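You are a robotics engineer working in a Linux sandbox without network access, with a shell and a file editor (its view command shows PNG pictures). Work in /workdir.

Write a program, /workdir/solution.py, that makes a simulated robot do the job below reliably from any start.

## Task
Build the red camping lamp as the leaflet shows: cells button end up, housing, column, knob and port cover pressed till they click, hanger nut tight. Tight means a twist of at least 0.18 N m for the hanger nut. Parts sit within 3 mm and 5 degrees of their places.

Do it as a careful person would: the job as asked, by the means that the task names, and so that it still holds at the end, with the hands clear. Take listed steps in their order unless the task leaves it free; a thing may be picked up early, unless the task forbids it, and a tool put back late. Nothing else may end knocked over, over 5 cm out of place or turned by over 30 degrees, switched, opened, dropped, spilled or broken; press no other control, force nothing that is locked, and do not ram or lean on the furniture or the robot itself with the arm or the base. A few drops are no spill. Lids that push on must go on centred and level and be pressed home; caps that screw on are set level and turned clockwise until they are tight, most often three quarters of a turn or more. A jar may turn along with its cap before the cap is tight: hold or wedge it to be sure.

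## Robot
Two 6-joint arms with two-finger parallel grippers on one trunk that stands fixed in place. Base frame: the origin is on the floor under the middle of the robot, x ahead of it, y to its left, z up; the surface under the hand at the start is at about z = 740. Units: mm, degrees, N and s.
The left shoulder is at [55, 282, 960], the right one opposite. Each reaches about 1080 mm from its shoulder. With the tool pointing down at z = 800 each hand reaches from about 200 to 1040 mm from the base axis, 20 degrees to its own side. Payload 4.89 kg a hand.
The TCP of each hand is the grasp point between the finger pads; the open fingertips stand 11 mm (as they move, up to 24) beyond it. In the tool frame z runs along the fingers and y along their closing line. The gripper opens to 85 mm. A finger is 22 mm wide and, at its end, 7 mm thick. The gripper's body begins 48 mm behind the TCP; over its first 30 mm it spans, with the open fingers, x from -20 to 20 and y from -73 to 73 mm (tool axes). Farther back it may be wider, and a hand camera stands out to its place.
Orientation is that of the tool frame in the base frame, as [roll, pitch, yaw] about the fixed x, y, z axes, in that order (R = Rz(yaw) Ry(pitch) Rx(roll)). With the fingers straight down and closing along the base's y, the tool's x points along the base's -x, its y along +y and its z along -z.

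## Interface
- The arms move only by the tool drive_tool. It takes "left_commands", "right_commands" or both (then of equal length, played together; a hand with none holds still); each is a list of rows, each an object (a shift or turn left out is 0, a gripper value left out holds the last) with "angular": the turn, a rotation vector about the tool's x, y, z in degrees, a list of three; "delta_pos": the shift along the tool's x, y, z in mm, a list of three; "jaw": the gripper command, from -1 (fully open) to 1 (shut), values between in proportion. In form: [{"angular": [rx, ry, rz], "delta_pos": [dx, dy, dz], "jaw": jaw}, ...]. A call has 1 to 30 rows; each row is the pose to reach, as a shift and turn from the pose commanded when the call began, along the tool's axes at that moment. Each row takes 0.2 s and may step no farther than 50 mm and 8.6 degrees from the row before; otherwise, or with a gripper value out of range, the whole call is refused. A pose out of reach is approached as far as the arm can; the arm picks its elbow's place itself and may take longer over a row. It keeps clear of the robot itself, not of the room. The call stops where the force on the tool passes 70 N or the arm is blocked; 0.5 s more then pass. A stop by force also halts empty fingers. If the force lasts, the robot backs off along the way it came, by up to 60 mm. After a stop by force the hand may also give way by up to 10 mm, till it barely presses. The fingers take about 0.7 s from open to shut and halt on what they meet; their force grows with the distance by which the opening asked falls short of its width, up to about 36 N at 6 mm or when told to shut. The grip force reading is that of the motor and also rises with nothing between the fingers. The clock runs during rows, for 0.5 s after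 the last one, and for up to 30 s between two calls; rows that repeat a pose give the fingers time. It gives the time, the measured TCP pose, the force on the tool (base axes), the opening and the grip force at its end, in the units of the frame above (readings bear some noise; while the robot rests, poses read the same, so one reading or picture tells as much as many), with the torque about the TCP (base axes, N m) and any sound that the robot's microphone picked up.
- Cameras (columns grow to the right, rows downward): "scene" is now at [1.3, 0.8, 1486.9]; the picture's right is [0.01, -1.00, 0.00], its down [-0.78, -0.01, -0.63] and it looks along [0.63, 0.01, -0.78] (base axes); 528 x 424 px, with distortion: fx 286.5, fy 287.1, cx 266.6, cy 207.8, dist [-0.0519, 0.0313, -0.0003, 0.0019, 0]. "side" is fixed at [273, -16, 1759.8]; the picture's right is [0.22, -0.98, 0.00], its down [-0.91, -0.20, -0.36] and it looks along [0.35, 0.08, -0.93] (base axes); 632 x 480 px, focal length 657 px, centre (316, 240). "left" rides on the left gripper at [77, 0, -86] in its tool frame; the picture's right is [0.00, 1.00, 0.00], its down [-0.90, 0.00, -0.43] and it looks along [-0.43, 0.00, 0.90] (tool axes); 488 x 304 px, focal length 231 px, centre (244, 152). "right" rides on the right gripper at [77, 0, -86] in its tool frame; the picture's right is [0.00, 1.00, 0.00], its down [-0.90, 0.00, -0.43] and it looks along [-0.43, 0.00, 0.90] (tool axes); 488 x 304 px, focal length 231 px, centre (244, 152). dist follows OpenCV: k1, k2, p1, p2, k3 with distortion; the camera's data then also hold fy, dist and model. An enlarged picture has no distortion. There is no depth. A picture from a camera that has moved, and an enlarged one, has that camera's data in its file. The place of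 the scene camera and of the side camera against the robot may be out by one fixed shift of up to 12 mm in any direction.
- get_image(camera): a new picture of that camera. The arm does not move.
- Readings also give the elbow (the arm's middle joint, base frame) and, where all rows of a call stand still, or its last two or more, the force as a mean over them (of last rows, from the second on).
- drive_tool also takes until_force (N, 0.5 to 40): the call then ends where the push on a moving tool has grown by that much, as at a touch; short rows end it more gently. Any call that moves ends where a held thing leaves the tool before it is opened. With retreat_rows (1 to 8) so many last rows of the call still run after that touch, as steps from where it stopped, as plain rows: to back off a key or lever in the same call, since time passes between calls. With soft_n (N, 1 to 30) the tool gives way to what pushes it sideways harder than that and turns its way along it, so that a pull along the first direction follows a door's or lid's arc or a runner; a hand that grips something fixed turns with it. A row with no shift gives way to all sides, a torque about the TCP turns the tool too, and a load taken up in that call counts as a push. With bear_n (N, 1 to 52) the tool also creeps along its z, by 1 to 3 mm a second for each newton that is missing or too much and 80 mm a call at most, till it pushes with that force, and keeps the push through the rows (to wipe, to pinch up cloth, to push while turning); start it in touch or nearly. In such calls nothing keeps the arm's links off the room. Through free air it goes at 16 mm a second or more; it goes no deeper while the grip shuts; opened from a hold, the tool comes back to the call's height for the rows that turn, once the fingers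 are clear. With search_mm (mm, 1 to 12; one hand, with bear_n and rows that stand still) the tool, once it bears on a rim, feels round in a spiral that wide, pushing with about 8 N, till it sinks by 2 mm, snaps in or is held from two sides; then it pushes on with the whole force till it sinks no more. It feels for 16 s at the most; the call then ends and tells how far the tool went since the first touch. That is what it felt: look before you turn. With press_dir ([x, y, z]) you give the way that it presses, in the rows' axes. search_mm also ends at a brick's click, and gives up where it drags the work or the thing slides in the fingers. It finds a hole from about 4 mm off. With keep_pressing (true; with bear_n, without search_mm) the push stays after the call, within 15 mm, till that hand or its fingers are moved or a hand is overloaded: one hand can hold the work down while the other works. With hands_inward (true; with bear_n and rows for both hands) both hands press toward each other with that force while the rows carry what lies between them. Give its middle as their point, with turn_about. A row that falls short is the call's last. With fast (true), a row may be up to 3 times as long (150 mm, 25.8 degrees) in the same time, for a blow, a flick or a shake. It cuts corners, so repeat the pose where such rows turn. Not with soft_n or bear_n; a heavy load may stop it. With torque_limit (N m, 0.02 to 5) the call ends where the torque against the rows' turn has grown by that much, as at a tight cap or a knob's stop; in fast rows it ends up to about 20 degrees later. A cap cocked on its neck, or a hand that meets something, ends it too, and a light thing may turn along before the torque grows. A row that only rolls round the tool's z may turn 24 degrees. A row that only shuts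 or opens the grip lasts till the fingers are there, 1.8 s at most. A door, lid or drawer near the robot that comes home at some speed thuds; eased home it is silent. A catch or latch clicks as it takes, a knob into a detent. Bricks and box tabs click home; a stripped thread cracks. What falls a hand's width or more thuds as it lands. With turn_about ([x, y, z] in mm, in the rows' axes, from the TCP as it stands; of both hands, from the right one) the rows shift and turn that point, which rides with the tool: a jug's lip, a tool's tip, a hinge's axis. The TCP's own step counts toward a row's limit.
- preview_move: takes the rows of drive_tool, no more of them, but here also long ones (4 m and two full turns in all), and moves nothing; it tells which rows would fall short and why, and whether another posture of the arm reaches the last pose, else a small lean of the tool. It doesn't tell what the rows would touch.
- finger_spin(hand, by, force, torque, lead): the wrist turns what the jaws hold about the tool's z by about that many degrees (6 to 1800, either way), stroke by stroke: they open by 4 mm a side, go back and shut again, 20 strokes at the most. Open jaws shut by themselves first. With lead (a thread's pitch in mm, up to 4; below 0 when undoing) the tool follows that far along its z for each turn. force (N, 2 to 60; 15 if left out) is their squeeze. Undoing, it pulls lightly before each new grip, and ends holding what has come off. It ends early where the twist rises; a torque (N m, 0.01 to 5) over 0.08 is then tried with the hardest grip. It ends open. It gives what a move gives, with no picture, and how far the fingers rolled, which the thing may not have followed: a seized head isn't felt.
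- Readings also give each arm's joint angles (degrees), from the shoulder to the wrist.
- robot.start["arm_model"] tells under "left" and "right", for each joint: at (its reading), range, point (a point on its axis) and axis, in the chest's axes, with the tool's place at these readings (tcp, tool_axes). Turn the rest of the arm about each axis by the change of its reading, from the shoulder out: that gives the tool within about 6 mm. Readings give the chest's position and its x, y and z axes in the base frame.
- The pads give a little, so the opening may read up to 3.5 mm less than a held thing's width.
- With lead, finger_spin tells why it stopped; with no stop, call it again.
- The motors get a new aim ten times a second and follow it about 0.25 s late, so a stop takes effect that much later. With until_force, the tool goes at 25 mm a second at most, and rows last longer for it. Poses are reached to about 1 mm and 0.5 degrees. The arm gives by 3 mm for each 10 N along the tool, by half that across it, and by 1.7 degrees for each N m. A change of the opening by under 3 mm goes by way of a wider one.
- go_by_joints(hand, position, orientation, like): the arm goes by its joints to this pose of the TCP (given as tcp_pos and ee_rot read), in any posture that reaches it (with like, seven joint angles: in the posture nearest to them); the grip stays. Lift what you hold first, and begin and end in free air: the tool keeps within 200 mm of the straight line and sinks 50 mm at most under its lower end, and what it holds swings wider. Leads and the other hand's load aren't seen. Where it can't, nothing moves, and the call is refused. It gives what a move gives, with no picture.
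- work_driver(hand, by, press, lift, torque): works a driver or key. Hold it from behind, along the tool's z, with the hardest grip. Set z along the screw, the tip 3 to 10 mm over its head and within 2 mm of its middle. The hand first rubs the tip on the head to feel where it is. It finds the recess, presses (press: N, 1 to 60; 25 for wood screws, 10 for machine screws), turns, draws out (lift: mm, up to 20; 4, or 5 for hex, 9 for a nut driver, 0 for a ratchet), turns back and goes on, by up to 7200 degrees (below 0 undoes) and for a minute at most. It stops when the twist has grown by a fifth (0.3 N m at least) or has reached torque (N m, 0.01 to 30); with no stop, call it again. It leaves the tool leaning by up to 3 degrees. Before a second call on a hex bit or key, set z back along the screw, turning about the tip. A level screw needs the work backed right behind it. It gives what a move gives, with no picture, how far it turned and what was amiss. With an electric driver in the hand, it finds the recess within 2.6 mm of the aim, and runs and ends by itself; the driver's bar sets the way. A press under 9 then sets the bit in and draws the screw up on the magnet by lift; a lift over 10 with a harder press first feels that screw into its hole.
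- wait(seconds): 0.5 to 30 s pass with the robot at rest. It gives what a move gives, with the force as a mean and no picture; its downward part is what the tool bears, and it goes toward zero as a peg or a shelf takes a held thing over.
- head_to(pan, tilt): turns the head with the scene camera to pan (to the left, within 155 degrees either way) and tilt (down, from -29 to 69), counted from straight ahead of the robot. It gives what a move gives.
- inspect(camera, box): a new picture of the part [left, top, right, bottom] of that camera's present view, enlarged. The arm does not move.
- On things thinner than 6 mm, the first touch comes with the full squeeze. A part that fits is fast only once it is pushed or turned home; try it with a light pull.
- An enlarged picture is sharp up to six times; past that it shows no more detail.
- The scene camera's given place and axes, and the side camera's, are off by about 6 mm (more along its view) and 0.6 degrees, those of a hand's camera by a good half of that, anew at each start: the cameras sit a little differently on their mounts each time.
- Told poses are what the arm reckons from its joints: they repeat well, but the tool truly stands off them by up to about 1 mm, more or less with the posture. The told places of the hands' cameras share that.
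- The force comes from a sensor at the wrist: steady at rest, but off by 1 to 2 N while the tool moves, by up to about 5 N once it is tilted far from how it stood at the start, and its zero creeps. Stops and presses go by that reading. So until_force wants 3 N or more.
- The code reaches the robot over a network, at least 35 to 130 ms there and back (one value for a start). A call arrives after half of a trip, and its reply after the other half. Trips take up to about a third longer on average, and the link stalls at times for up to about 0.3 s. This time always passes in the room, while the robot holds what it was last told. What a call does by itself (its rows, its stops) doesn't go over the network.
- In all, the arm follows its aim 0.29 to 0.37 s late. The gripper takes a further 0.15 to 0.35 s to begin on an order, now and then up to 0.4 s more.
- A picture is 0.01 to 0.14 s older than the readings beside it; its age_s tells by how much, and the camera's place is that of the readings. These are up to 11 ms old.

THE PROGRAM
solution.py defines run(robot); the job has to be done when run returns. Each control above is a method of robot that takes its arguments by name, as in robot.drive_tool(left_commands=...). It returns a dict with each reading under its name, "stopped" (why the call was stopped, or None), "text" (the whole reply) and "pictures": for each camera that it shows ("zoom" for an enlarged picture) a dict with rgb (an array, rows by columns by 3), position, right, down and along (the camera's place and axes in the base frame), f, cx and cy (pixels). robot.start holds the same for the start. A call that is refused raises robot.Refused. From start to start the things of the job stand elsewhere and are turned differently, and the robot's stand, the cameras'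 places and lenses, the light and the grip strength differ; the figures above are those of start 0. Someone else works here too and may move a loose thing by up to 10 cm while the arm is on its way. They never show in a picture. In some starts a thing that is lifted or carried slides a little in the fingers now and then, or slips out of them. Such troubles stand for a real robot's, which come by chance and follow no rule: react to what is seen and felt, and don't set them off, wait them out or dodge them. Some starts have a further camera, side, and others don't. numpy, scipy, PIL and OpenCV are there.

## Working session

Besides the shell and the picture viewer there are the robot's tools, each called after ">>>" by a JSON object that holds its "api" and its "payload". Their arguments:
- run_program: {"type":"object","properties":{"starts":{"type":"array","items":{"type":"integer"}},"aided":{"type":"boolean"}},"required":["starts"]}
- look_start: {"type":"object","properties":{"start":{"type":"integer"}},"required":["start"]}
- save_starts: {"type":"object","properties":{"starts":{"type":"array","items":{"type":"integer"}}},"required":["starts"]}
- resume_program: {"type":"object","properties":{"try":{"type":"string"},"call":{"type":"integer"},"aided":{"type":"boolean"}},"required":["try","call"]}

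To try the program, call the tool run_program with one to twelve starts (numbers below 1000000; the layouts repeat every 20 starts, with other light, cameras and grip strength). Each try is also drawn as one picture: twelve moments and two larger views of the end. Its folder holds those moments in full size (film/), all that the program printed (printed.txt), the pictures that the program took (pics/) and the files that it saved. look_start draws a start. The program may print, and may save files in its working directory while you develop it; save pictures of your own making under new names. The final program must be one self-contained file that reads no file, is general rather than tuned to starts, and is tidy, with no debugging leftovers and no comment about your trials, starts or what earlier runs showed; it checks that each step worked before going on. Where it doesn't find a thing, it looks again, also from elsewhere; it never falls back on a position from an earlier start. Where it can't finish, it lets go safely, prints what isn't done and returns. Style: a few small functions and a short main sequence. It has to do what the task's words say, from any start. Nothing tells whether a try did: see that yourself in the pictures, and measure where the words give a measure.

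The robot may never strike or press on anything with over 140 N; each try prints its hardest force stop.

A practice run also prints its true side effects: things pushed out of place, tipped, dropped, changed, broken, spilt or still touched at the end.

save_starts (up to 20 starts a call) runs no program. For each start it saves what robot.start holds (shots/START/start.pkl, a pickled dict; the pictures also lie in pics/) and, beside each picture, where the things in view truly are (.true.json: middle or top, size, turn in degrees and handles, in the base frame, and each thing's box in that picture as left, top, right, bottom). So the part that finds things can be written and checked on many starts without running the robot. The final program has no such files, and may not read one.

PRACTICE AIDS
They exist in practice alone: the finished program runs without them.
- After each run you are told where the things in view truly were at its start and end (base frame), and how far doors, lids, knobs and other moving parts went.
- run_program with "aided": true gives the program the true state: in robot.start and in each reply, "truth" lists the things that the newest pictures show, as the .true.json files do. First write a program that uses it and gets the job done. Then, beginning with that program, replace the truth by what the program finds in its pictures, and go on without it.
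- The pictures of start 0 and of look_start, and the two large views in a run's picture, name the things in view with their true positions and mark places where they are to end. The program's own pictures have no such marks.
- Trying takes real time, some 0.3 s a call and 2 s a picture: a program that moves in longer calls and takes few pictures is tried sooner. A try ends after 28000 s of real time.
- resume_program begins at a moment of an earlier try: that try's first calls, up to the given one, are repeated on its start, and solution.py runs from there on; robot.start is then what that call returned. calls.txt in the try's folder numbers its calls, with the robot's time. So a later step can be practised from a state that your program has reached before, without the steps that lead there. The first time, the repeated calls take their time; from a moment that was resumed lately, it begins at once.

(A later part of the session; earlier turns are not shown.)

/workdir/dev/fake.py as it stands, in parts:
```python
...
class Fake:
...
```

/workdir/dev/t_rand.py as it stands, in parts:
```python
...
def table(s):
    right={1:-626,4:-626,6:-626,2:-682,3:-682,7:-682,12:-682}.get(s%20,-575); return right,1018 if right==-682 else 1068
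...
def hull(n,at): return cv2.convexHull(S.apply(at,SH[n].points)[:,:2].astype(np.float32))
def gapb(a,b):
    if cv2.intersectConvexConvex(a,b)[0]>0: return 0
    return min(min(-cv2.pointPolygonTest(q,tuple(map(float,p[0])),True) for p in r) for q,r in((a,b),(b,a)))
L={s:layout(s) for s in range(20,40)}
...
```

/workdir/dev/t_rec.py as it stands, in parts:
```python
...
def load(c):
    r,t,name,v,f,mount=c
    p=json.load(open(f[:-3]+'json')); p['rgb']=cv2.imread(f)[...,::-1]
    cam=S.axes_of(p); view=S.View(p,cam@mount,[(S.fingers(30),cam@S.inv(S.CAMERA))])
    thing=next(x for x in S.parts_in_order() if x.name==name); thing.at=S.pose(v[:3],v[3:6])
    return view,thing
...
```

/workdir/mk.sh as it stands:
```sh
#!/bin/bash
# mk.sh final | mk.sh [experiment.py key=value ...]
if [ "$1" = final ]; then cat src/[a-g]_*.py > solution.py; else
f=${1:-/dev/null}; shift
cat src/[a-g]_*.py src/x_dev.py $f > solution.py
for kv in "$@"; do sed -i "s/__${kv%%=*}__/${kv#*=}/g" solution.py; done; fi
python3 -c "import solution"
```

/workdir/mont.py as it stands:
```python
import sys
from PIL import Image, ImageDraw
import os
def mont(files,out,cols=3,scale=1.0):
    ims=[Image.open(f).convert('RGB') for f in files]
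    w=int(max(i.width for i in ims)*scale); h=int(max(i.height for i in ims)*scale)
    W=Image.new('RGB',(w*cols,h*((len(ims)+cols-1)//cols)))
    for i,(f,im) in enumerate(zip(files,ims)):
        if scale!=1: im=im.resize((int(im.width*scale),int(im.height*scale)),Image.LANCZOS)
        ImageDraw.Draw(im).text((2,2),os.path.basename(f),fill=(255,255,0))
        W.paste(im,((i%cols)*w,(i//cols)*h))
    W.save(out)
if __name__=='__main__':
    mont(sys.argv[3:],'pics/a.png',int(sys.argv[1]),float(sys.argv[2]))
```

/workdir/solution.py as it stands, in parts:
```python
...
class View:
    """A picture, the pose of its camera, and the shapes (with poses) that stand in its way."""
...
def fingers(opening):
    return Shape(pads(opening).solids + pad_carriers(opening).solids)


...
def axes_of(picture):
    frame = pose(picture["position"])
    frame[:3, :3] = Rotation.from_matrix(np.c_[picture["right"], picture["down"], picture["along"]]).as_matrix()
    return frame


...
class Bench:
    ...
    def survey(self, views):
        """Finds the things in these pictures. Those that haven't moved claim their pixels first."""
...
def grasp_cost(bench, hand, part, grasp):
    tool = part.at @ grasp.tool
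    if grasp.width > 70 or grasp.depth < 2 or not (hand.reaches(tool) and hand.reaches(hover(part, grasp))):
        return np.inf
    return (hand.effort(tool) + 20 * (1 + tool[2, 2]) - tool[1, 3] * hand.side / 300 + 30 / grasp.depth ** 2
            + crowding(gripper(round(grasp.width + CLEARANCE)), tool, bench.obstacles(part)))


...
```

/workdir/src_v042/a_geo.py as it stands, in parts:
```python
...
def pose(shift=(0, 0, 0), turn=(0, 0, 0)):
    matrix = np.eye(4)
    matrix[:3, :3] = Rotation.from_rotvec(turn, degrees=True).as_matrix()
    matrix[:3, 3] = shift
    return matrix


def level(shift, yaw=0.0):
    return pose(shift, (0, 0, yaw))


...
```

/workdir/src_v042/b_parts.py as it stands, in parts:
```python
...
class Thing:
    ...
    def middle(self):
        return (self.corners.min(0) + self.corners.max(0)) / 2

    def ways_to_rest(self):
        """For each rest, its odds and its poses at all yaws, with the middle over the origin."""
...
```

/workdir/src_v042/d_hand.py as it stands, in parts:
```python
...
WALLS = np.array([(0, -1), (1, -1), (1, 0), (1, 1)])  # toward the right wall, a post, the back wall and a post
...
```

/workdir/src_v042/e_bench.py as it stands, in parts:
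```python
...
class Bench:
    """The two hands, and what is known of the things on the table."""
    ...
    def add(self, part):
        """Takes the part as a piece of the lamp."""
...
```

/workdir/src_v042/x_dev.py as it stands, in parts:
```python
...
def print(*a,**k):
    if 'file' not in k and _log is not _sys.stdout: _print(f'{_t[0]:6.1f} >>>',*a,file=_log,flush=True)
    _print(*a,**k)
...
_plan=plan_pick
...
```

View /workdir/pics/a.png

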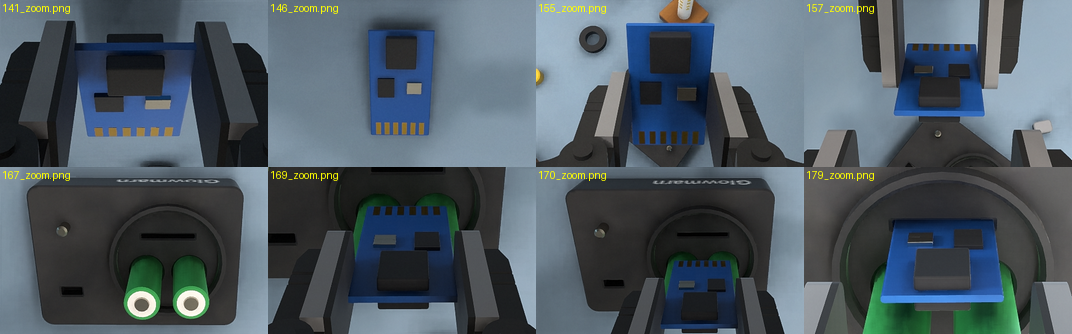

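```bash
cd /workdir && ./mk.sh final && cp solution.py final_v045.py && wc -l solution.py && awk 'length>120' solution.py | wc -l && (python3 -m pyflakes solution.py 2>&1 | head -5); grep -n -i -E "open\(|log\(|truth|debug|trial|start [0-9]" solution.py
```

```text
1404 solution.py
0
python3.13: No module named pyflakes
329:        red, green, blue = np.log(self.smooth + 4).transpose(2, 0, 1)
```

>>> {"api": "run_program", "payload": {"starts": [520,521,522,523,524,525,526,527,528,529,530,531]}}

```text
start 520: the program ran to its end; ended at 736 s after 379 calls; force stops 0; side effects: none; picture: runs/045_start520/film.png
truly, at the start (base frame, mm): lamp base middle [639.0, 0.0, 758.0], turned -152.0 degrees; green cell middle [813.0, 394.0, 773.0], turned -39.0 degrees; green cell middle [711.0, 277.0, 773.0], turned 140.0 degrees; circuit board middle [701.0, 178.0, 744.0], turned -91.0 degrees; cooling ring middle [517.0, 62.0, 746.0], turned 0.0 degrees; reflector cone middle [797.0, -286.0, 749.0], turned -136.0 degrees; white diffuser middle [661.0, -252.0, 777.0], turned -47.0 degrees; red hood middle [704.0, -381.0, 746.0], turned 93.0 degrees; red housing middle [585.0, 418.0, 772.0], turned -70.0 degrees; yellow knob middle [661.0, 279.0, 748.0], turned 146.0 degrees; port cover middle [696.0, 125.0, 748.0], turned 131.0 degrees; light column middle [574.0, -135.0, 799.0], turned -80.0 degrees; hanger nut middle [855.0, -185.0, 759.0], turned 112.0 degrees; cell stand middle [605.0, 245.0, 751.0], turned -90.0 degrees; column stand middle [574.0, -135.0, 748.0], turned -80.0 degrees; leaflet middle [896.0, 69.0, 873.0], turned -94.0 degrees
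truly, at the end (base frame, mm): lamp base middle [641.0, 2.0, 758.0], turned -151.0 degrees; green cell middle [650.0, -1.0, 779.0], turned -25.0 degrees; green cell middle [671.0, 10.0, 779.0], turned 124.0 degrees; circuit board middle [650.0, 23.0, 778.0], turned 29.0 degrees; cooling ring middle [657.0, 10.0, 832.0], turned -1.0 degrees; reflector cone middle [657.0, 11.0, 848.0], turned -136.0 degrees; white diffuser middle [657.0, 10.0, 863.0], turned -18.0 degrees; red hood middle [657.0, 11.0, 907.0], turned 137.0 degrees; red housing middle [657.0, 11.0, 799.0], turned -56.0 degrees; yellow knob middle [597.0, 0.0, 774.0], turned 115.0 degrees; port cover middle [616.0, -35.0, 768.0], turned -151.0 degrees; light column middle [657.0, 11.0, 870.0], turned -67.0 degrees; hanger nut middle [657.0, 11.0, 932.0], turned -153.0 degrees; cell stand middle [605.0, 245.0, 751.0], turned -90.0 degrees; column stand middle [574.0, -135.0, 748.0], turned -80.0 degrees
The lamp is built.

start 521: the program ran to its end; ended at 724 s after 360 calls; force stops 0; side effects: none; picture: runs/045_start521/film.png
truly, at the start (base frame, mm): lamp base middle [683.0, -24.0, 758.0], turned -93.0 degrees; green cell middle [544.0, 342.0, 773.0], turned 150.0 degrees; green cell middle [711.0, 115.0, 773.0], turned -160.0 degrees; circuit board middle [802.0, 13.0, 744.0], turned -145.0 degrees; cooling ring middle [911.0, -302.0, 746.0], turned 98.0 degrees; reflector cone middle [633.0, -189.0, 749.0], turned -118.0 degrees; white diffuser middle [677.0, -446.0, 777.0], turned 151.0 degrees; red hood middle [574.0, -71.0, 746.0], turned 57.0 degrees; red housing middle [759.0, 389.0, 772.0], turned -128.0 degrees; yellow knob middle [794.0, 96.0, 748.0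], turned -123.0 degrees; port cover middle [794.0, 180.0, 748.0], turned 153.0 degrees; light column middle [551.0, -159.0, 799.0], turned -87.0 degrees; hanger nut middle [722.0, -194.0, 759.0], turned 97.0 degrees; cell stand middle [655.0, 195.0, 751.0], turned -90.0 degrees; column stand middle [551.0, -159.0, 748.0], turned -87.0 degrees
truly, at the end (base frame, mm): lamp base middle [683.0, -23.0, 758.0], turned -94.0 degrees; green cell middle [693.0, 7.0, 779.0], turned 116.0 degrees; green cell middle [691.0, -18.0, 779.0], turned 121.0 degrees; circuit board middle [669.0, -4.0, 778.0], turned 86.0 degrees; cooling ring middle [685.0, -5.0, 832.0], turned 38.0 degrees; reflector cone middle [685.0, -6.0, 848.0], turned -121.0 degrees; white diffuser middle [685.0, -5.0, 863.0], turned -168.0 degrees; red hood middle [685.0, -6.0, 907.0], turned 53.0 degrees; red housing middle [685.0, -5.0, 799.0], turned -132.0 degrees; yellow knob middle [661.0, -62.0, 774.0], turned -53.0 degrees; port cover middle [701.0, -64.0, 768.0], turned 85.0 degrees; light column middle [685.0, -5.0, 870.0], turned -76.0 degrees; hanger nut middle [685.0, -5.0, 932.0], turned -92.0 degrees; column stand middle [551.0, -159.0, 748.0], turned -87.0 degrees; cell stand middle [655.0, 195.0, 751.0], turned -90.0 degrees
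The lamp is built.

start 522: the program ran to its end; ended at 795 s after 418 calls; force stops 0; side effects: none; picture: runs/045_start522/film.png
truly, at the start (base frame, mm): lamp base middle [637.0, -56.0, 758.0], turned 1.0 degrees; green cell middle [477.0, 344.0, 773.0], turned 152.0 degrees; green cell middle [468.0, 88.0, 773.0], turned -165.0 degrees; circuit board middle [654.0, 346.0, 744.0], turned -89.0 degrees; cooling ring middle [676.0, -399.0, 746.0], turned 84.0 degrees; reflector cone middle [731.0, -478.0, 749.0], turned 26.0 degrees; white diffuser middle [702.0, -240.0, 777.0], turned -164.0 degrees; red hood middle [523.0, -152.0, 746.0], turned 72.0 degrees; red housing middle [876.0, 236.0, 772.0], turned -148.0 degrees; yellow knob middle [511.0, 10.0, 748.0], turned -81.0 degrees; port cover middle [644.0, -168.0, 748.0], turned 2.0 degrees; light column middle [620.0, -227.0, 799.0], turned -92.0 degrees; hanger nut middle [718.0, -327.0, 759.0], turned 44.0 degrees; cell stand middle [605.0, 145.0, 751.0], turned -90.0 degrees; column stand middle [620.0, -227.0, 748.0], turned -92.0 degrees; leaflet middle [901.0, -59.0, 873.0], turned -92.0 degrees
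truly, at the end (base frame, mm): lamp base middle [639.0, -56.0, 758.0], turned 2.0 degrees; green cell middle [609.0, -51.0, 779.0], turned 124.0 degrees; green cell middle [634.0, -49.0, 779.0], turned -133.0 degrees; circuit board middle [622.0, -71.0, 778.0], turned -178.0 degrees; cooling ring middle [621.0, -57.0, 832.0], turned 108.0 degrees; reflector cone middle [621.0, -58.0, 848.0], turned 61.0 degrees; white diffuser middle [621.0, -58.0, 863.0], turned -147.0 degrees; red hood middle [622.0, -58.0, 907.0], turned 75.0 degrees; red housing middle [621.0, -57.0, 799.0], turned -100.0 degrees; yellow knob middle [680.0, -75.0, 774.0], turned -78.0 degrees; port cover middle [678.0, -35.0, 768.0], turned 1.0 degrees; light column middle [621.0, -57.0, 870.0], turned -74.0 degrees; hanger nut middle [621.0, -57.0, 932.0], turned -121.0 degrees; column stand middle [620.0, -227.0, 748.0], turned -92.0 degrees; cell stand middle [605.0, 145.0, 751.0], turned -90.0 degrees
Mishap: the fingers missed the port cover.
The lamp is built.

start 523: the program ran to its end; ended at 697 s after 360 calls; force stops 0; side effects: none; picture: runs/045_start523/film.png
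truly, at the start (base frame, mm): lamp base middle [530.0, -25.0, 758.0], turned -175.0 degrees; green cell middle [706.0, -44.0, 773.0], turned 62.0 degrees; green cell middle [698.0, 6.0, 773.0], turned 163.0 degrees; circuit board middle [770.0, -24.0, 744.0], turned -108.0 degrees; cooling ring middle [770.0, -256.0, 746.0], turned 38.0 degrees; reflector cone middle [691.0, -504.0, 749.0], turned 172.0 degrees; white diffuser middle [667.0, -248.0, 777.0], turned -7.0 degrees; red hood middle [693.0, -406.0, 746.0], turned 34.0 degrees; red housing middle [538.0, 298.0, 772.0], turned -57.0 degrees; yellow knob middle [792.0, 54.0, 748.0], turned 60.0 degrees; port cover middle [776.0, -168.0, 748.0], turned -91.0 degrees; light column middle [594.0, -134.0, 799.0], turned -107.0 degrees; hanger nut middle [575.0, -298.0, 759.0], turned 160.0 degrees; column stand middle [594.0, -134.0, 748.0], turned -107.0 degrees; cell stand middle [655.0, 145.0, 751.0], turned -90.0 degrees
truly, at the end (base frame, mm): lamp base middle [532.0, -23.0, 758.0], turned -175.0 degrees; green cell middle [563.0, -28.0, 779.0], turned 66.0 degrees; green cell middle [539.0, -29.0, 779.0], turned 153.0 degrees; circuit board middle [549.0, -7.0, 778.0], turned 5.0 degrees; cooling ring middle [550.0, -22.0, 832.0], turned 64.0 degrees; reflector cone middle [550.0, -22.0, 848.0], turned -82.0 degrees; white diffuser middle [550.0, -21.0, 863.0], turned 13.0 degrees; red hood middle [550.0, -22.0, 907.0], turned 68.0 degrees; red housing middle [550.0, -22.0, 799.0], turned -52.0 degrees; yellow knob middle [491.0, -7.0, 774.0], turned 38.0 degrees; port cover middle [494.0, -46.0, 768.0], turned 6.0 degrees; light column middle [550.0, -22.0, 870.0], turned -102.0 degrees; hanger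 nut middle [550.0, -22.0, 932.0], turned -43.0 degrees; column stand middle [594.0, -134.0, 748.0], turned -107.0 degrees
The lamp is built.

start 524: the program ran to its end; ended at 755 s after 385 calls; force stops 0; side effects: none; picture: runs/045_start524/film.png
truly, at the start (base frame, mm): lamp base middle [651.0, -8.0, 758.0], turned -85.0 degrees; green cell middle [665.0, 170.0, 773.0], turned 95.0 degrees; green cell middle [767.0, 76.0, 773.0], turned 27.0 degrees; circuit board middle [482.0, 269.0, 744.0], turned 122.0 degrees; cooling ring middle [591.0, -498.0, 746.0], turned 155.0 degrees; reflector cone middle [697.0, -386.0, 749.0], turned 10.0 degrees; white diffuser middle [564.0, -224.0, 777.0], turned 56.0 degrees; red hood middle [688.0, -285.0, 746.0], turned 143.0 degrees; red housing middle [678.0, 266.0, 772.0], turned 5.0 degrees; yellow knob middle [572.0, -63.0, 748.0], turned -147.0 degrees; port cover middle [505.0, 27.0, 748.0], turned 6.0 degrees; light column middle [474.0, -81.0, 799.0], turned -97.0 degrees; hanger nut middle [465.0, -405.0, 759.0], turned -9.0 degrees; cell stand middle [605.0, 195.0, 751.0], turned -90.0 degrees; column stand middle [474.0, -81.0, 748.0], turned -97.0 degrees; leaflet middle [908.0, 0.0, 873.0], turned -87.0 degrees
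truly, at the end (base frame, mm): lamp base middle [653.0, -5.0, 758.0], turned -87.0 degrees; green cell middle [659.0, 26.0, 779.0], turned 83.0 degrees; green cell middle [660.0, 1.0, 779.0], turned -45.0 degrees; circuit board middle [638.0, 12.0, 778.0], turned 93.0 degrees; cooling ring middle [653.0, 13.0, 832.0], turned -139.0 degrees; reflector cone middle [652.0, 13.0, 848.0], turned 102.0 degrees; white diffuser middle [652.0, 12.0, 863.0], turned 75.0 degrees; red hood middle [651.0, 13.0, 907.0], turned 161.0 degrees; red housing middle [652.0, 13.0, 799.0], turned 9.0 degrees; yellow knob middle [636.0, -46.0, 774.0], turned 112.0 degrees; port cover middle [676.0, -44.0, 768.0], turned 93.0 degrees; light column middle [652.0, 13.0, 870.0], turned -109.0 degrees; hanger nut middle [652.0, 13.0, 932.0], turned -178.0 degrees; cell stand middle [605.0, 195.0, 751.0], turned -90.0 degrees; column stand middle [474.0, -81.0, 748.0], turned -97.0 degrees
The lamp is built.

start 525: the program ran to its end; ended at 721 s after 372 calls; force stops 0; side effects: none; picture: runs/045_start525/film.png
truly, at the start (base frame, mm): lamp base middle [562.0, -237.0, 758.0], turned 154.0 degrees; green cell middle [579.0, 359.0, 773.0], turned -82.0 degrees; green cell middle [673.0, 148.0, 773.0], turned -44.0 degrees; circuit board middle [762.0, -5.0, 744.0], turned 12.0 degrees; cooling ring middle [678.0, -57.0, 746.0], turned 124.0 degrees; reflector cone middle [473.0, 47.0, 749.0], turned 169.0 degrees; white diffuser middle [645.0, -454.0, 777.0], turned 177.0 degrees; red hood middle [566.0, -123.0, 746.0], turned -100.0 degrees; red housing middle [480.0, 386.0, 772.0], turned -146.0 degrees; yellow knob middle [677.0, 41.0, 748.0],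 turned -114.0 degrees; port cover middle [674.0, -135.0, 748.0], turned 131.0 degrees; light column middle [597.0, 7.0, 799.0], turned -57.0 degrees; hanger nut middle [579.0, -405.0, 759.0], turned 112.0 degrees; column stand middle [597.0, 7.0, 748.0], turned -57.0 degrees; cell stand middle [605.0, 245.0, 751.0], turned -90.0 degrees; leaflet middle [909.0, -27.0, 873.0], turned -91.0 degrees
truly, at the end (base frame, mm): lamp base middle [564.0, -237.0, 758.0], turned 154.0 degrees; green cell middle [589.0, -257.0, 779.0], turned -137.0 degrees; green cell middle [567.0, -246.0, 779.0], turned -55.0 degrees; circuit board middle [587.0, -232.0, 778.0], turned -25.0 degrees; cooling ring middle [580.0, -245.0, 832.0], turned 108.0 degrees; reflector cone middle [581.0, -246.0, 848.0], turned 174.0 degrees; white diffuser middle [580.0, -246.0, 863.0], turned -103.0 degrees; red hood middle [580.0, -245.0, 907.0], turned -127.0 degrees; red housing middle [581.0, -245.0, 799.0], turned 174.0 degrees; yellow knob middle [537.0, -202.0, 774.0], turned -155.0 degrees; port cover middle [520.0, -238.0, 768.0], turned 154.0 degrees; light column middle [581.0, -245.0, 870.0], turned -68.0 degrees; hanger nut middle [581.0, -245.0, 932.0], turned -101.0 degrees; cell stand middle [605.0, 245.0, 751.0], turned -90.0 degrees
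The lamp is built.

start 526: the program ran to its end; ended at 830 s after 400 calls; force stops 0; side effects: none; picture: runs/045_start526/film.png
truly, at the start (base frame, mm): lamp base middle [660.0, -35.0, 758.0], turned -90.0 degrees; green cell middle [734.0, 246.0, 773.0], turned -125.0 degrees; green cell middle [685.0, 62.0, 773.0], turned 38.0 degrees; circuit board middle [780.0, 118.0, 744.0], turned 153.0 degrees; cooling ring middle [617.0, -287.0, 746.0], turned 47.0 degrees; reflector cone middle [881.0, -327.0, 749.0], turned 7.0 degrees; white diffuser middle [768.0, -59.0, 777.0], turned 111.0 degrees; red hood middle [783.0, -195.0, 746.0], turned 54.0 degrees; red housing middle [851.0, 351.0, 772.0], turned -103.0 degrees; yellow knob middle [577.0, 59.0, 748.0], turned -10.0 degrees; port cover middle [731.0, 15.0, 748.0], turned -170.0 degrees; light column middle [665.0, -169.0, 799.0], turned -111.0 degrees; hanger nut middle [758.0, -415.0, 759.0], turned -108.0 degrees; cell stand middle [655.0, 195.0, 751.0], turned -90.0 degrees; column stand middle [665.0, -169.0, 748.0], turned -111.0 degrees; leaflet middle [934.0, -35.0, 873.0], turned -90.0 degrees
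truly, at the end (base frame, mm): lamp base middle [660.0, -35.0, 758.0], turned -90.0 degrees; green cell middle [667.0, -30.0, 779.0], turned 145.0 degrees; green cell middle [668.0, -5.0, 779.0], turned 38.0 degrees; circuit board middle [808.0, -5.0, 744.0], turned 89.0 degrees; cooling ring middle [617.0, -287.0, 746.0], turned 47.0 degrees; reflector cone middle [881.0, -327.0, 749.0], turned 7.0 degrees; white diffuser middle [768.0, -59.0, 777.0], turned 111.0 degrees; red hood middle [783.0, -195.0, 746.0], turned 54.0 degrees; red housing middle [851.0, 351.0, 772.0], turned -103.0 degrees; yellow knob middle [577.0, 59.0, 748.0], turned -10.0 degrees; port cover middle [728.0, -11.0, 749.0], turned -125.0 degrees; light column middle [665.0, -169.0, 799.0], turned -111.0 degrees; hanger nut middle [758.0, -415.0, 759.0], turned -108.0 degrees; cell stand middle [655.0, 195.0, 751.0], turned -90.0 degrees; column stand middle [665.0, -169.0, 748.0], turned -111.0 degrees
Mishap: the board slipped out.
Mishap: no hand can get at the board.
Mishap: no hand can get at the board.
Mishap: no hand can get at the board.
Mishap: no hand can get at the board.
Mishap: no hand can get at the board.
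Mishap: no hand can get at the board.
Mishap: no hand can get at the board.
Mishap: no hand can get at the board.
Mishap: no hand can get at the board.
Mishap: no hand can get at the board.
Mishap: no hand can get at the board.
Not mounted: board, port cover, knob, housing, column, ring, cone, diffuser, hood, nut

start 527: the program ran to its end; ended at 854 s after 435 calls; force stops 0; side effects: none; picture: runs/045_start527/film.png
truly, at the start (base frame, mm): lamp base middle [582.0, -44.0, 758.0], turned -1.0 degrees; green cell middle [640.0, 354.0, 773.0], turned 119.0 degrees; green cell middle [640.0, -129.0, 773.0], turned 89.0 degrees; circuit board middle [733.0, -42.0, 744.0], turned 56.0 degrees; cooling ring middle [681.0, -529.0, 746.0], turned -158.0 degrees; reflector cone middle [439.0, -368.0, 749.0], turned 177.0 degrees; white diffuser middle [455.0, -466.0, 777.0], turned -99.0 degrees; red hood middle [796.0, -347.0, 746.0], turned -108.0 degrees; red housing middle [769.0, 250.0, 772.0], turned 117.0 degrees; yellow knob middle [555.0, -187.0, 748.0], turned -35.0 degrees; port cover middle [678.0, -70.0, 748.0], turned 18.0 degrees; light column middle [635.0, -232.0, 799.0], turned -112.0 degrees; hanger nut middle [665.0, -304.0, 759.0], turned -72.0 degrees; cell stand middle [605.0, 145.0, 751.0], turned -90.0 degrees; leaflet middle [891.0, -47.0, 873.0], turned -87.0 degrees; column stand middle [635.0, -232.0, 748.0], turned -112.0 degrees
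truly, at the end (base frame, mm): lamp base middle [585.0, -44.0, 758.0], turned 0.0 degrees; green cell middle [554.0, -37.0, 779.0], turned 91.0 degrees; green cell middle [580.0, -37.0, 779.0], turned 75.0 degrees; circuit board middle [567.0, -58.0, 778.0], turned 0.0 degrees; cooling ring middle [566.0, -44.0, 832.0], turned -108.0 degrees; reflector cone middle [566.0, -44.0, 848.0], turned -151.0 degrees; white diffuser middle [566.0, -44.0, 863.0], turned -40.0 degrees; red hood middle [566.0, -44.0, 907.0], turned -78.0 degrees; red housing middle [567.0, -44.0, 799.0], turned 117.0 degrees; yellow knob middle [624.0, -64.0, 774.0], turned -66.0 degrees; port cover middle [625.0, -24.0, 768.0], turned 0.0 degrees; light column middle [567.0, -44.0, 870.0], turned -82.0 degrees; hanger nut middle [567.0, -44.0, 932.0], turned 131.0 degrees; column stand middle [635.0, -232.0, 748.0], turned -112.0 degrees; cell stand middle [605.0, 145.0, 751.0], turned -90.0 degrees
Mishap: the board slipped out.
Mishap: the cone slipped out.
The lamp is built.

start 528: the program ran to its end; ended at 856 s after 425 calls; force stops 0; side effects: none; picture: runs/045_start528/film.png
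truly, at the start (base frame, mm): lamp base middle [538.0, 4.0, 758.0], turned -172.0 degrees; green cell middle [554.0, 269.0, 773.0], turned -92.0 degrees; green cell middle [633.0, 76.0, 773.0], turned -53.0 degrees; circuit board middle [911.0, 269.0, 744.0], turned -119.0 degrees; cooling ring middle [668.0, -7.0, 746.0], turned -25.0 degrees; reflector cone middle [691.0, -311.0, 749.0], turned -112.0 degrees; white diffuser middle [713.0, -103.0, 777.0], turned 140.0 degrees; red hood middle [639.0, -210.0, 746.0], turned 153.0 degrees; red housing middle [630.0, 471.0, 772.0], turned 129.0 degrees; yellow knob middle [684.0, 82.0, 748.0], turned -98.0 degrees; port cover middle [561.0, 100.0, 748.0], turned 57.0 degrees; light column middle [605.0, -120.0, 799.0], turned -90.0 degrees; hanger nut middle [628.0, -335.0, 759.0], turned 93.0 degrees; column stand middle [605.0, -120.0, 748.0], turned -90.0 degrees; cell stand middle [605.0, 245.0, 751.0], turned -90.0 degrees; leaflet middle [878.0, 4.0, 873.0], turned -92.0 degrees
truly, at the end (base frame, mm): lamp base middle [540.0, 5.0, 758.0], turned -171.0 degrees; green cell middle [571.0, 3.0, 779.0], turned -114.0 degrees; green cell middle [547.0, -1.0, 779.0], turned -14.0 degrees; circuit board middle [556.0, 22.0, 778.0], turned 10.0 degrees; cooling ring middle [558.0, 8.0, 832.0], turned 3.0 degrees; reflector cone middle [559.0, 8.0, 848.0], turned -54.0 degrees; white diffuser middle [558.0, 8.0, 863.0], turned 150.0 degrees; red hood middle [559.0, 8.0, 907.0], turned 178.0 degrees; red housing middle [558.0, 8.0, 799.0], turned 123.0 degrees; yellow knob middle [498.0, 18.0, 774.0], turned -104.0 degrees; port cover middle [504.0, -21.0, 768.0], turned -171.0 degrees; light column middle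 [558.0, 8.0, 870.0], turned -80.0 degrees; hanger nut middle [558.0, 8.0, 932.0], turned -97.0 degrees; cell stand middle [605.0, 245.0, 751.0], turned -90.0 degrees; column stand middle [605.0, -120.0, 748.0], turned -90.0 degrees
Mishap: the fingers missed the port cover.
The lamp is built.

start 529: the program ran to its end; ended at 783 s after 403 calls; force stops 0; side effects: none; picture: runs/045_start529/film.png
truly, at the start (base frame, mm): lamp base middle [575.0, 32.0, 758.0], turned -142.0 degrees; green cell middle [656.0, 270.0, 773.0], turned -10.0 degrees; green cell middle [682.0, 159.0, 773.0], turned -94.0 degrees; circuit board middle [793.0, 346.0, 744.0], turned -109.0 degrees; cooling ring middle [544.0, -329.0, 746.0], turned -146.0 degrees; reflector cone middle [412.0, -108.0, 749.0], turned 87.0 degrees; white diffuser middle [627.0, -449.0, 777.0], turned 71.0 degrees; red hood middle [712.0, -268.0, 746.0], turned -176.0 degrees; red housing middle [448.0, 186.0, 772.0], turned -49.0 degrees; yellow knob middle [682.0, 80.0, 748.0], turned 115.0 degrees; port cover middle [751.0, -20.0, 748.0], turned 176.0 degrees; light column middle [607.0, -118.0, 799.0], turned -119.0 degrees; hanger nut middle [844.0, -287.0, 759.0], turned -77.0 degrees; cell stand middle [605.0, 245.0, 751.0], turned -90.0 degrees; column stand middle [607.0, -118.0, 748.0], turned -119.0 degrees; leaflet middle [890.0, 65.0, 873.0], turned -94.0 degrees
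truly, at the end (base frame, mm): lamp base middle [578.0, 33.0, 758.0], turned -141.0 degrees; green cell middle [606.0, 46.0, 779.0], turned -31.0 degrees; green cell middle [588.0, 30.0, 779.0], turned -39.0 degrees; circuit board middle [584.0, 55.0, 778.0], turned 39.0 degrees; cooling ring middle [593.0, 44.0, 832.0], turned -114.0 degrees; reflector cone middle [593.0, 44.0, 848.0], turned 101.0 degrees; white diffuser middle [592.0, 44.0, 863.0], turned 141.0 degrees; red hood middle [592.0, 43.0, 907.0], turned -152.0 degrees; red housing middle [592.0, 44.0, 799.0], turned -84.0 degrees; yellow knob middle [535.0, 23.0, 774.0], turned 109.0 degrees; port cover middle [560.0, -8.0, 768.0], turned -140.0 degrees; light column middle [592.0, 44.0, 870.0], turned -109.0 degrees; hanger nut middle [592.0, 44.0, 932.0], turned 99.0 degrees; cell stand middle [605.0, 245.0, 751.0], turned -90.0 degrees
Mishap: the housing is not where it was.
The lamp is built.

start 530: the program ran to its end; ended at 808 s after 412 calls; force stops 0; side effects: none; picture: runs/045_start530/film.png
truly, at the start (base frame, mm): lamp base middle [624.0, -7.0, 758.0], turned -86.0 degrees; green cell middle [674.0, 389.0, 773.0], turned -179.0 degrees; green cell middle [734.0, 127.0, 773.0], turned -121.0 degrees; circuit board middle [724.0, 5.0, 744.0], turned 1.0 degrees; cooling ring middle [566.0, -381.0, 746.0], turned 120.0 degrees; reflector cone middle [720.0, -102.0, 749.0], turned -95.0 degrees; white diffuser middle [688.0, -446.0, 777.0], turned -86.0 degrees; red hood middle [705.0, -196.0, 746.0], turned 133.0 degrees; red housing middle [529.0, 284.0, 772.0], turned -101.0 degrees; yellow knob middle [530.0, 84.0, 748.0], turned 67.0 degrees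; port cover middle [534.0, 166.0, 748.0], turned 81.0 degrees; light column middle [517.0, -139.0, 799.0], turned -75.0 degrees; hanger nut middle [804.0, -329.0, 759.0], turned -25.0 degrees; cell stand middle [605.0, 245.0, 751.0], turned -90.0 degrees; leaflet middle [885.0, 71.0, 873.0], turned -87.0 degrees; column stand middle [517.0, -139.0, 748.0], turned -75.0 degrees
truly, at the end (base frame, mm): lamp base middle [626.0, -6.0, 758.0], turned -86.0 degrees; green cell middle [631.0, 24.0, 779.0], turned 141.0 degrees; green cell middle [632.0, -1.0, 779.0], turned 169.0 degrees; circuit board middle [610.0, 11.0, 778.0], turned 94.0 degrees; cooling ring middle [626.0, 11.0, 832.0], turned 155.0 degrees; reflector cone middle [626.0, 12.0, 848.0], turned -72.0 degrees; white diffuser middle [625.0, 12.0, 863.0], turned -22.0 degrees; red hood middle [625.0, 12.0, 907.0], turned 152.0 degrees; red housing middle [625.0, 12.0, 799.0], turned -97.0 degrees; yellow knob middle [609.0, -48.0, 774.0], turned 131.0 degrees; port cover middle [649.0, -45.0, 768.0], turned 94.0 degrees; light column middle [625.0, 12.0, 870.0], turned -71.0 degrees; hanger nut middle [625.0, 12.0, 932.0], turned 148.0 degrees; cell stand middle [605.0, 245.0, 751.0], turned -90.0 degrees; column stand middle [517.0, -139.0, 748.0], turned -75.0 degrees
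Mishap: the fingers missed the cone.
The lamp is built.

start 531: the program ran to its end; ended at 738 s after 393 calls; force stops 0; side effects: none; picture: runs/045_start531/film.png
truly, at the start (base frame, mm): lamp base middle [683.0, 13.0, 758.0], turned 8.0 degrees; green cell middle [646.0, 401.0, 773.0], turned -112.0 degrees; green cell middle [721.0, 128.0, 773.0], turned 83.0 degrees; circuit board middle [749.0, 229.0, 744.0], turned 2.0 degrees; cooling ring middle [555.0, -78.0, 746.0], turned -98.0 degrees; reflector cone middle [662.0, -262.0, 749.0], turned 96.0 degrees; white diffuser middle [751.0, -204.0, 777.0], turned -65.0 degrees; red hood middle [556.0, -364.0, 746.0], turned 173.0 degrees; red housing middle [717.0, 466.0, 772.0], turned 178.0 degrees; yellow knob middle [745.0, -123.0, 748.0], turned 154.0 degrees; port cover middle [791.0, 344.0, 748.0], turned 143.0 degrees; light column middle [655.0, -143.0, 799.0], turned -109.0 degrees; hanger nut middle [707.0, -363.0, 759.0], turned 149.0 degrees; cell stand middle [655.0, 245.0, 751.0], turned -90.0 degrees; column stand middle [655.0, -143.0, 748.0], turned -109.0 degrees
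truly, at the end (base frame, mm): lamp base middle [685.0, 12.0, 758.0], turned 9.0 degrees; green cell middle [654.0, 14.0, 779.0], turned -134.0 degrees; green cell middle [678.0, 18.0, 779.0], turned 107.0 degrees; circuit board middle [670.0, -6.0, 778.0], turned -171.0 degrees; cooling ring middle [667.0, 9.0, 832.0], turned -111.0 degrees; reflector cone middle [668.0, 10.0, 848.0], turned 128.0 degrees; white diffuser middle [667.0, 9.0, 863.0], turned -56.0 degrees; red hood middle [667.0, 9.0, 907.0], turned -149.0 degrees; red housing middle [667.0, 9.0, 799.0], turned -174.0 degrees; yellow knob middle [728.0, -1.0, 774.0], turned 58.0 degrees; port cover middle [722.0, 38.0, 768.0], turned -171.0 degrees; light column middle [667.0, 9.0, 870.0], turned -100.0 degrees; hanger nut middle [667.0, 9.0, 932.0], turned -38.0 degrees; cell stand middle [655.0, 245.0, 751.0], turned -90.0 degrees
Mishap: the ring doesn't show in its seat.
The lamp is built.
```

```bash
cd /workdir && ls runs/045_start526/pics/*_zoom.png | awk -F/ '{n=$NF+0; if(n>=85&&n<=150) print}' | head -20 | xargs python3 mont.py 5 0.55; sed -n '85,150p' runs/045_start526/calls.txt | awk '{printf "%s:%s:%s ", $1,$2,substr($4,1,3)}'
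```

```text
85:159.1:ins 86:161.3:dri 87:161.4:ins 88:164.1:dri 89:164.2:ins 90:166.4:dri 91:166.6:ins 92:168.8:dri 93:168.9:ins 94:171.9:dri 95:173.9:dri 96:174.1:ins 97:176.3:dri 98:176.4:ins 99:178.7:dri 100:178.8:ins 101:181.4:dri 102:181.5:ins 103:183.8:dri 104:183.9:ins 105:186.1:dri 106:186.2:ins 107:204.1:dri 108:204.2:ins 109:208.9:ins 110:213.5:dri 111:215.6:dri 112:215.7:ins 113:217.9:dri 114:218.0:ins 115:220.2:dri 116:220.4:ins 117:223.0:dri 118:223.1:ins 119:225.3:dri 120:225.5:ins 121:227.7:dri 122:227.8:ins 123:230.8:dri 124:232.9:dri 125:233.0:ins 126:235.2:dri 127:235.3:ins 128:237.6:dri 129:237.7:ins 130:240.3:dri 131:240.4:ins 132:242.7:dri 133:242.8:ins 134:245.0:dri 135:245.1:ins 136:262.5:dri 137:262.6:ins 138:268.0:ins 139:275.6:dri 140:277.6:dri 141:277.8:ins 142:280.0:dri 143:280.1:ins 144:282.4:dri 145:282.5:ins 146:285.1:dri 147:285.2:ins 148:287.4:dri 149:287.6:ins 150:289.8:dri 
```

View /workdir/pics/a.png

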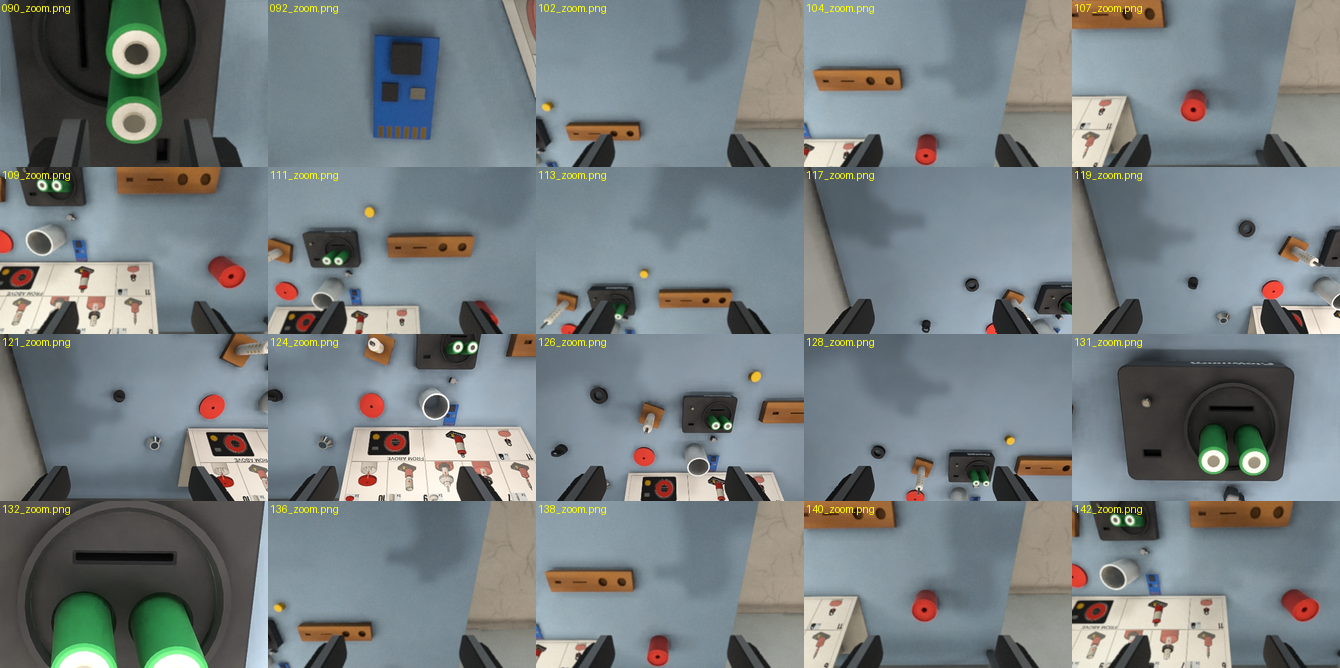

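```bash
cd /workdir && ./mk.sh && cat > dev/t_box.py <<'E'
"""How often a fallen part that has come to rest against something can't be gripped."""
import sys,time,io,pickle; sys.path[:0]=['/workdir','/workdir/dev']
args=sys.argv[1:]; sys.argv[1:]=['0','0']
from t_rand import *
S.log=lambda *a:None
def scene(seed):
    g=np.random.default_rng(seed); s=20+seed%20; right,back=table(s); b=S.Bench(fake.Fake(0))
    for t in b.things: t.at=L[s][t.name]
    T=np.array([[340,right],[back-80,right],[back,right+80],[back,right+1160],[back-25,right+1185],[340,right+1185.]])
    for h in b.hands: h.limits=(T@S.WALLS.T).max(0)+(-5,-90,15,-90); h.tool=h.home.copy()
    k=int(g.choice(12,p=np.array([1,1,3,1,1,1,1,1,1,1,1,1])/14)); p=b.parts[k]
    for q in b.parts[:k]: q.at=b.lamp.at@S.pose(q.seat); b.add(q)
    H={t.name:hull(t.name,t.at) for t in b.things if t is not p}
    rests=[r for r,o in zip(p.ways_to_rest(),p.rests) if o[1]==0 and not(p.name in('board','nut') and o==S.ON_EDGE)]
    start=p.middle[:2]
    while True:
        poses=rests[g.integers(len(rests))][1]; rest=S.level((0,0,0),g.uniform(0,360))@poses[0]
        xy=start+(b.lamp.middle[:2]-start)*g.uniform(0,1)+g.normal(0,40,2); a=g.uniform(0,2*np.pi); d=np.array([np.cos(a),np.sin(a)])
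        def near(xy): h=hull(p.name,S.pose((*xy,0))@rest); return min((gapb(h,k),n) for n,k in H.items())
        if near(xy)[0]<1: continue
        for _ in range(int(g.exponential(70)/2)):
            if near(xy+2*d)[0]<.3: break
            xy=xy+2*d
        if 380<xy[0]<back-60 and right+30<xy[1]<right+1150: break
    p.at=S.pose((*xy,0))@rest; p.touched=True
    return b,p,near(xy)
def ok(b,p):
    try: return S._plan(b,p)
    except S.Failed: return None
if __name__=='__main__':
  for seed in range(int(args[0]),int(args[1])):
    b,p,(gp,n)=scene(seed); t0=time.time(); r=ok(b,p); res='ok'
    if not r:
        res='STUCK'
        loose=sorted((q for q in b.parts if q in b.things and q is not p),key=lambda q:S.norm(q.middle-p.middle))
        for j,q in enumerate(loose[:3]):
            if S.norm(q.middle-p.middle)>150: break
            q.at=None
            if ok(b,p): res=f'FREED{j+1}'; break
    print(seed,res,p.name,'up',round(p.at[2,2],1),'near',n,round(gp),'cpu',round(time.time()-t0),flush=True)
E
(timeout 560 python3 dev/t_box.py 0 500 > /tmp/b1.txt 2>&1 & timeout 560 python3 dev/t_box.py 1000 1500 > /tmp/b2.txt 2>&1; wait); cat /tmp/b1.txt /tmp/b2.txt | awk '{print $2}' | sort | uniq -c; cat /tmp/b1.txt /tmp/b2.txt | grep -v " ok " | cut -c1-70 | sort -k2,3 | head -50 | tr '\n' '|'
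```

```text
      3 FREED1
     13 STUCK
    984 ok
25 FREED1 board up 0.1 near column stand 1 cpu 2|420 FREED1 cone up 1.0 near leaflet 0 cpu 4|1109 FREED1 knob up -1.0 near base 0 cpu 14|1188 STUCK board up 0.1 near leaflet 2 cpu 0|1312 STUCK board up 0.1 near leaflet 3 cpu 2|1422 STUCK board up 0.1 near housing 1 cpu 0|1488 STUCK board up 0.1 near leaflet 13 cpu 0|32 STUCK board up 0.1 near base 1 cpu 4|385 STUCK board up 0.1 near leaflet 1 cpu 1|280 STUCK nut up 0.0 near base 2 cpu 3|440 STUCK nut up -0.4 near base 1 cpu 4|1002 STUCK port cover up -1.0 near base 1 cpu 11|1392 STUCK port cover up 0.0 near cell stand 1 cpu 3|1396 STUCK port cover up 1.0 near base 2 cpu 15|1448 STUCK port cover up -1.0 near cell stand 1 cpu 5|18 STUCK port cover up 0.0 near base 2 cpu 5|
```

```bash
cd /workdir && diff -rq src src_v042; cat > dev/t_526.py <<'E'
import sys,glob,json,os; sys.path[:0]=['/workdir','/workdir/dev']
import solution as S, numpy as np, cv2, fake
np.set_printoptions(suppress=True,linewidth=200,precision=1)
S._DRAW=False; S.log=lambda *a:None
def views(lo,hi):
    out=[]
    for j in sorted(glob.glob('/workdir/runs/045_start526/pics/*_zoom.json'),key=lambda s:int(os.path.basename(s).split('_')[0])):
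        n=int(os.path.basename(j).split('_')[0]); c=json.load(open(j))
        if lo<=n<=hi and abs(c['f']-290.5)<6:
            c['rgb']=cv2.imread(j[:-4]+'png')[...,::-1]; cam=S.axes_of(c); out.append(S.View(c,cam,[(S.fingers(85.0),cam@S.inv(S.CAMERA))]))
    return out
b=S.Bench(fake.Fake(0)); b.survey(views(0,45))
for q in b.parts[:2]: q.at=b.lamp.at@S.pose(q.seat); b.add(q)
p=b.parts[2]; p.at=None; b.survey(views(100,129))
for h in b.hands: h.tool=h.home.copy()
for t in b.things: print(t.name,None if t.at is None else (t.middle,round(t.at[2,2],1),round(t.rating,2)),end='; ')
def ok():
    try: h,g,s=S._plan(b,p); return h.name,s and s.__name__,round(S.grasp_cost(b,h,p,g),1)
    except S.Failed as e: return str(e)
print('\nall',ok())
for t in b.things:
    if t is not p and t.at is not None and t is not b.lamp and S.norm(t.middle[:2]-p.middle[:2])<150:
        at,t.at=t.at,None; print('without',t.name,ok()); t.at=at
E
python3 dev/t_526.py
```

```text
leaflet (array([929.9, -41.1, 872.5]), np.float64(1.0), np.float64(0.99)); base (array([659.1, -37.2, 776.4]), np.float64(1.0), np.float64(1.03)); cell stand (array([656.2, 197.4, 750.5]), np.float64(1.0), np.float64(1.35)); column (array([ 662. , -173.2,  799.2]), np.float64(1.0), np.float64(0.67)); diffuser (array([769.2, -60.5, 777. ]), np.float64(1.0), np.float64(1.08)); housing (array([851.5, 354.5, 773.1]), np.float64(1.0), np.float64(1.19)); hood (array([ 781.5, -199.1,  746. ]), np.float64(1.0), np.float64(1.08)); board (array([804.4,  -2.9, 745.7]), np.float64(0.1), np.float64(0.72)); nut (array([ 754.3, -421.8,  758.8]), np.float64(1.0), np.float64(1.02)); ring (array([ 613.9, -291.9,  746. ]), np.float64(1.0), np.float64(1.16)); knob (array([576.7,  61.6, 747.2]), np.float64(1.0), np.float64(0.88)); cone (array([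 880.8, -334.1,  749.5]), np.float64(1.0), np.float64(0.86)); port cover (array([728.3, -11.6, 748.4]), np.float64(1.0), np.float64(0.64)); column stand (array([ 661.1, -170.7,  747.5]), np.float64(1.0), np.float64(0.84)); 
all no hand can get at the board
without leaflet ('right', 'set_down', np.float64(4.0))
without diffuser ('right', 'set_down', np.float64(1.0))
without port cover no hand can get at the board
```

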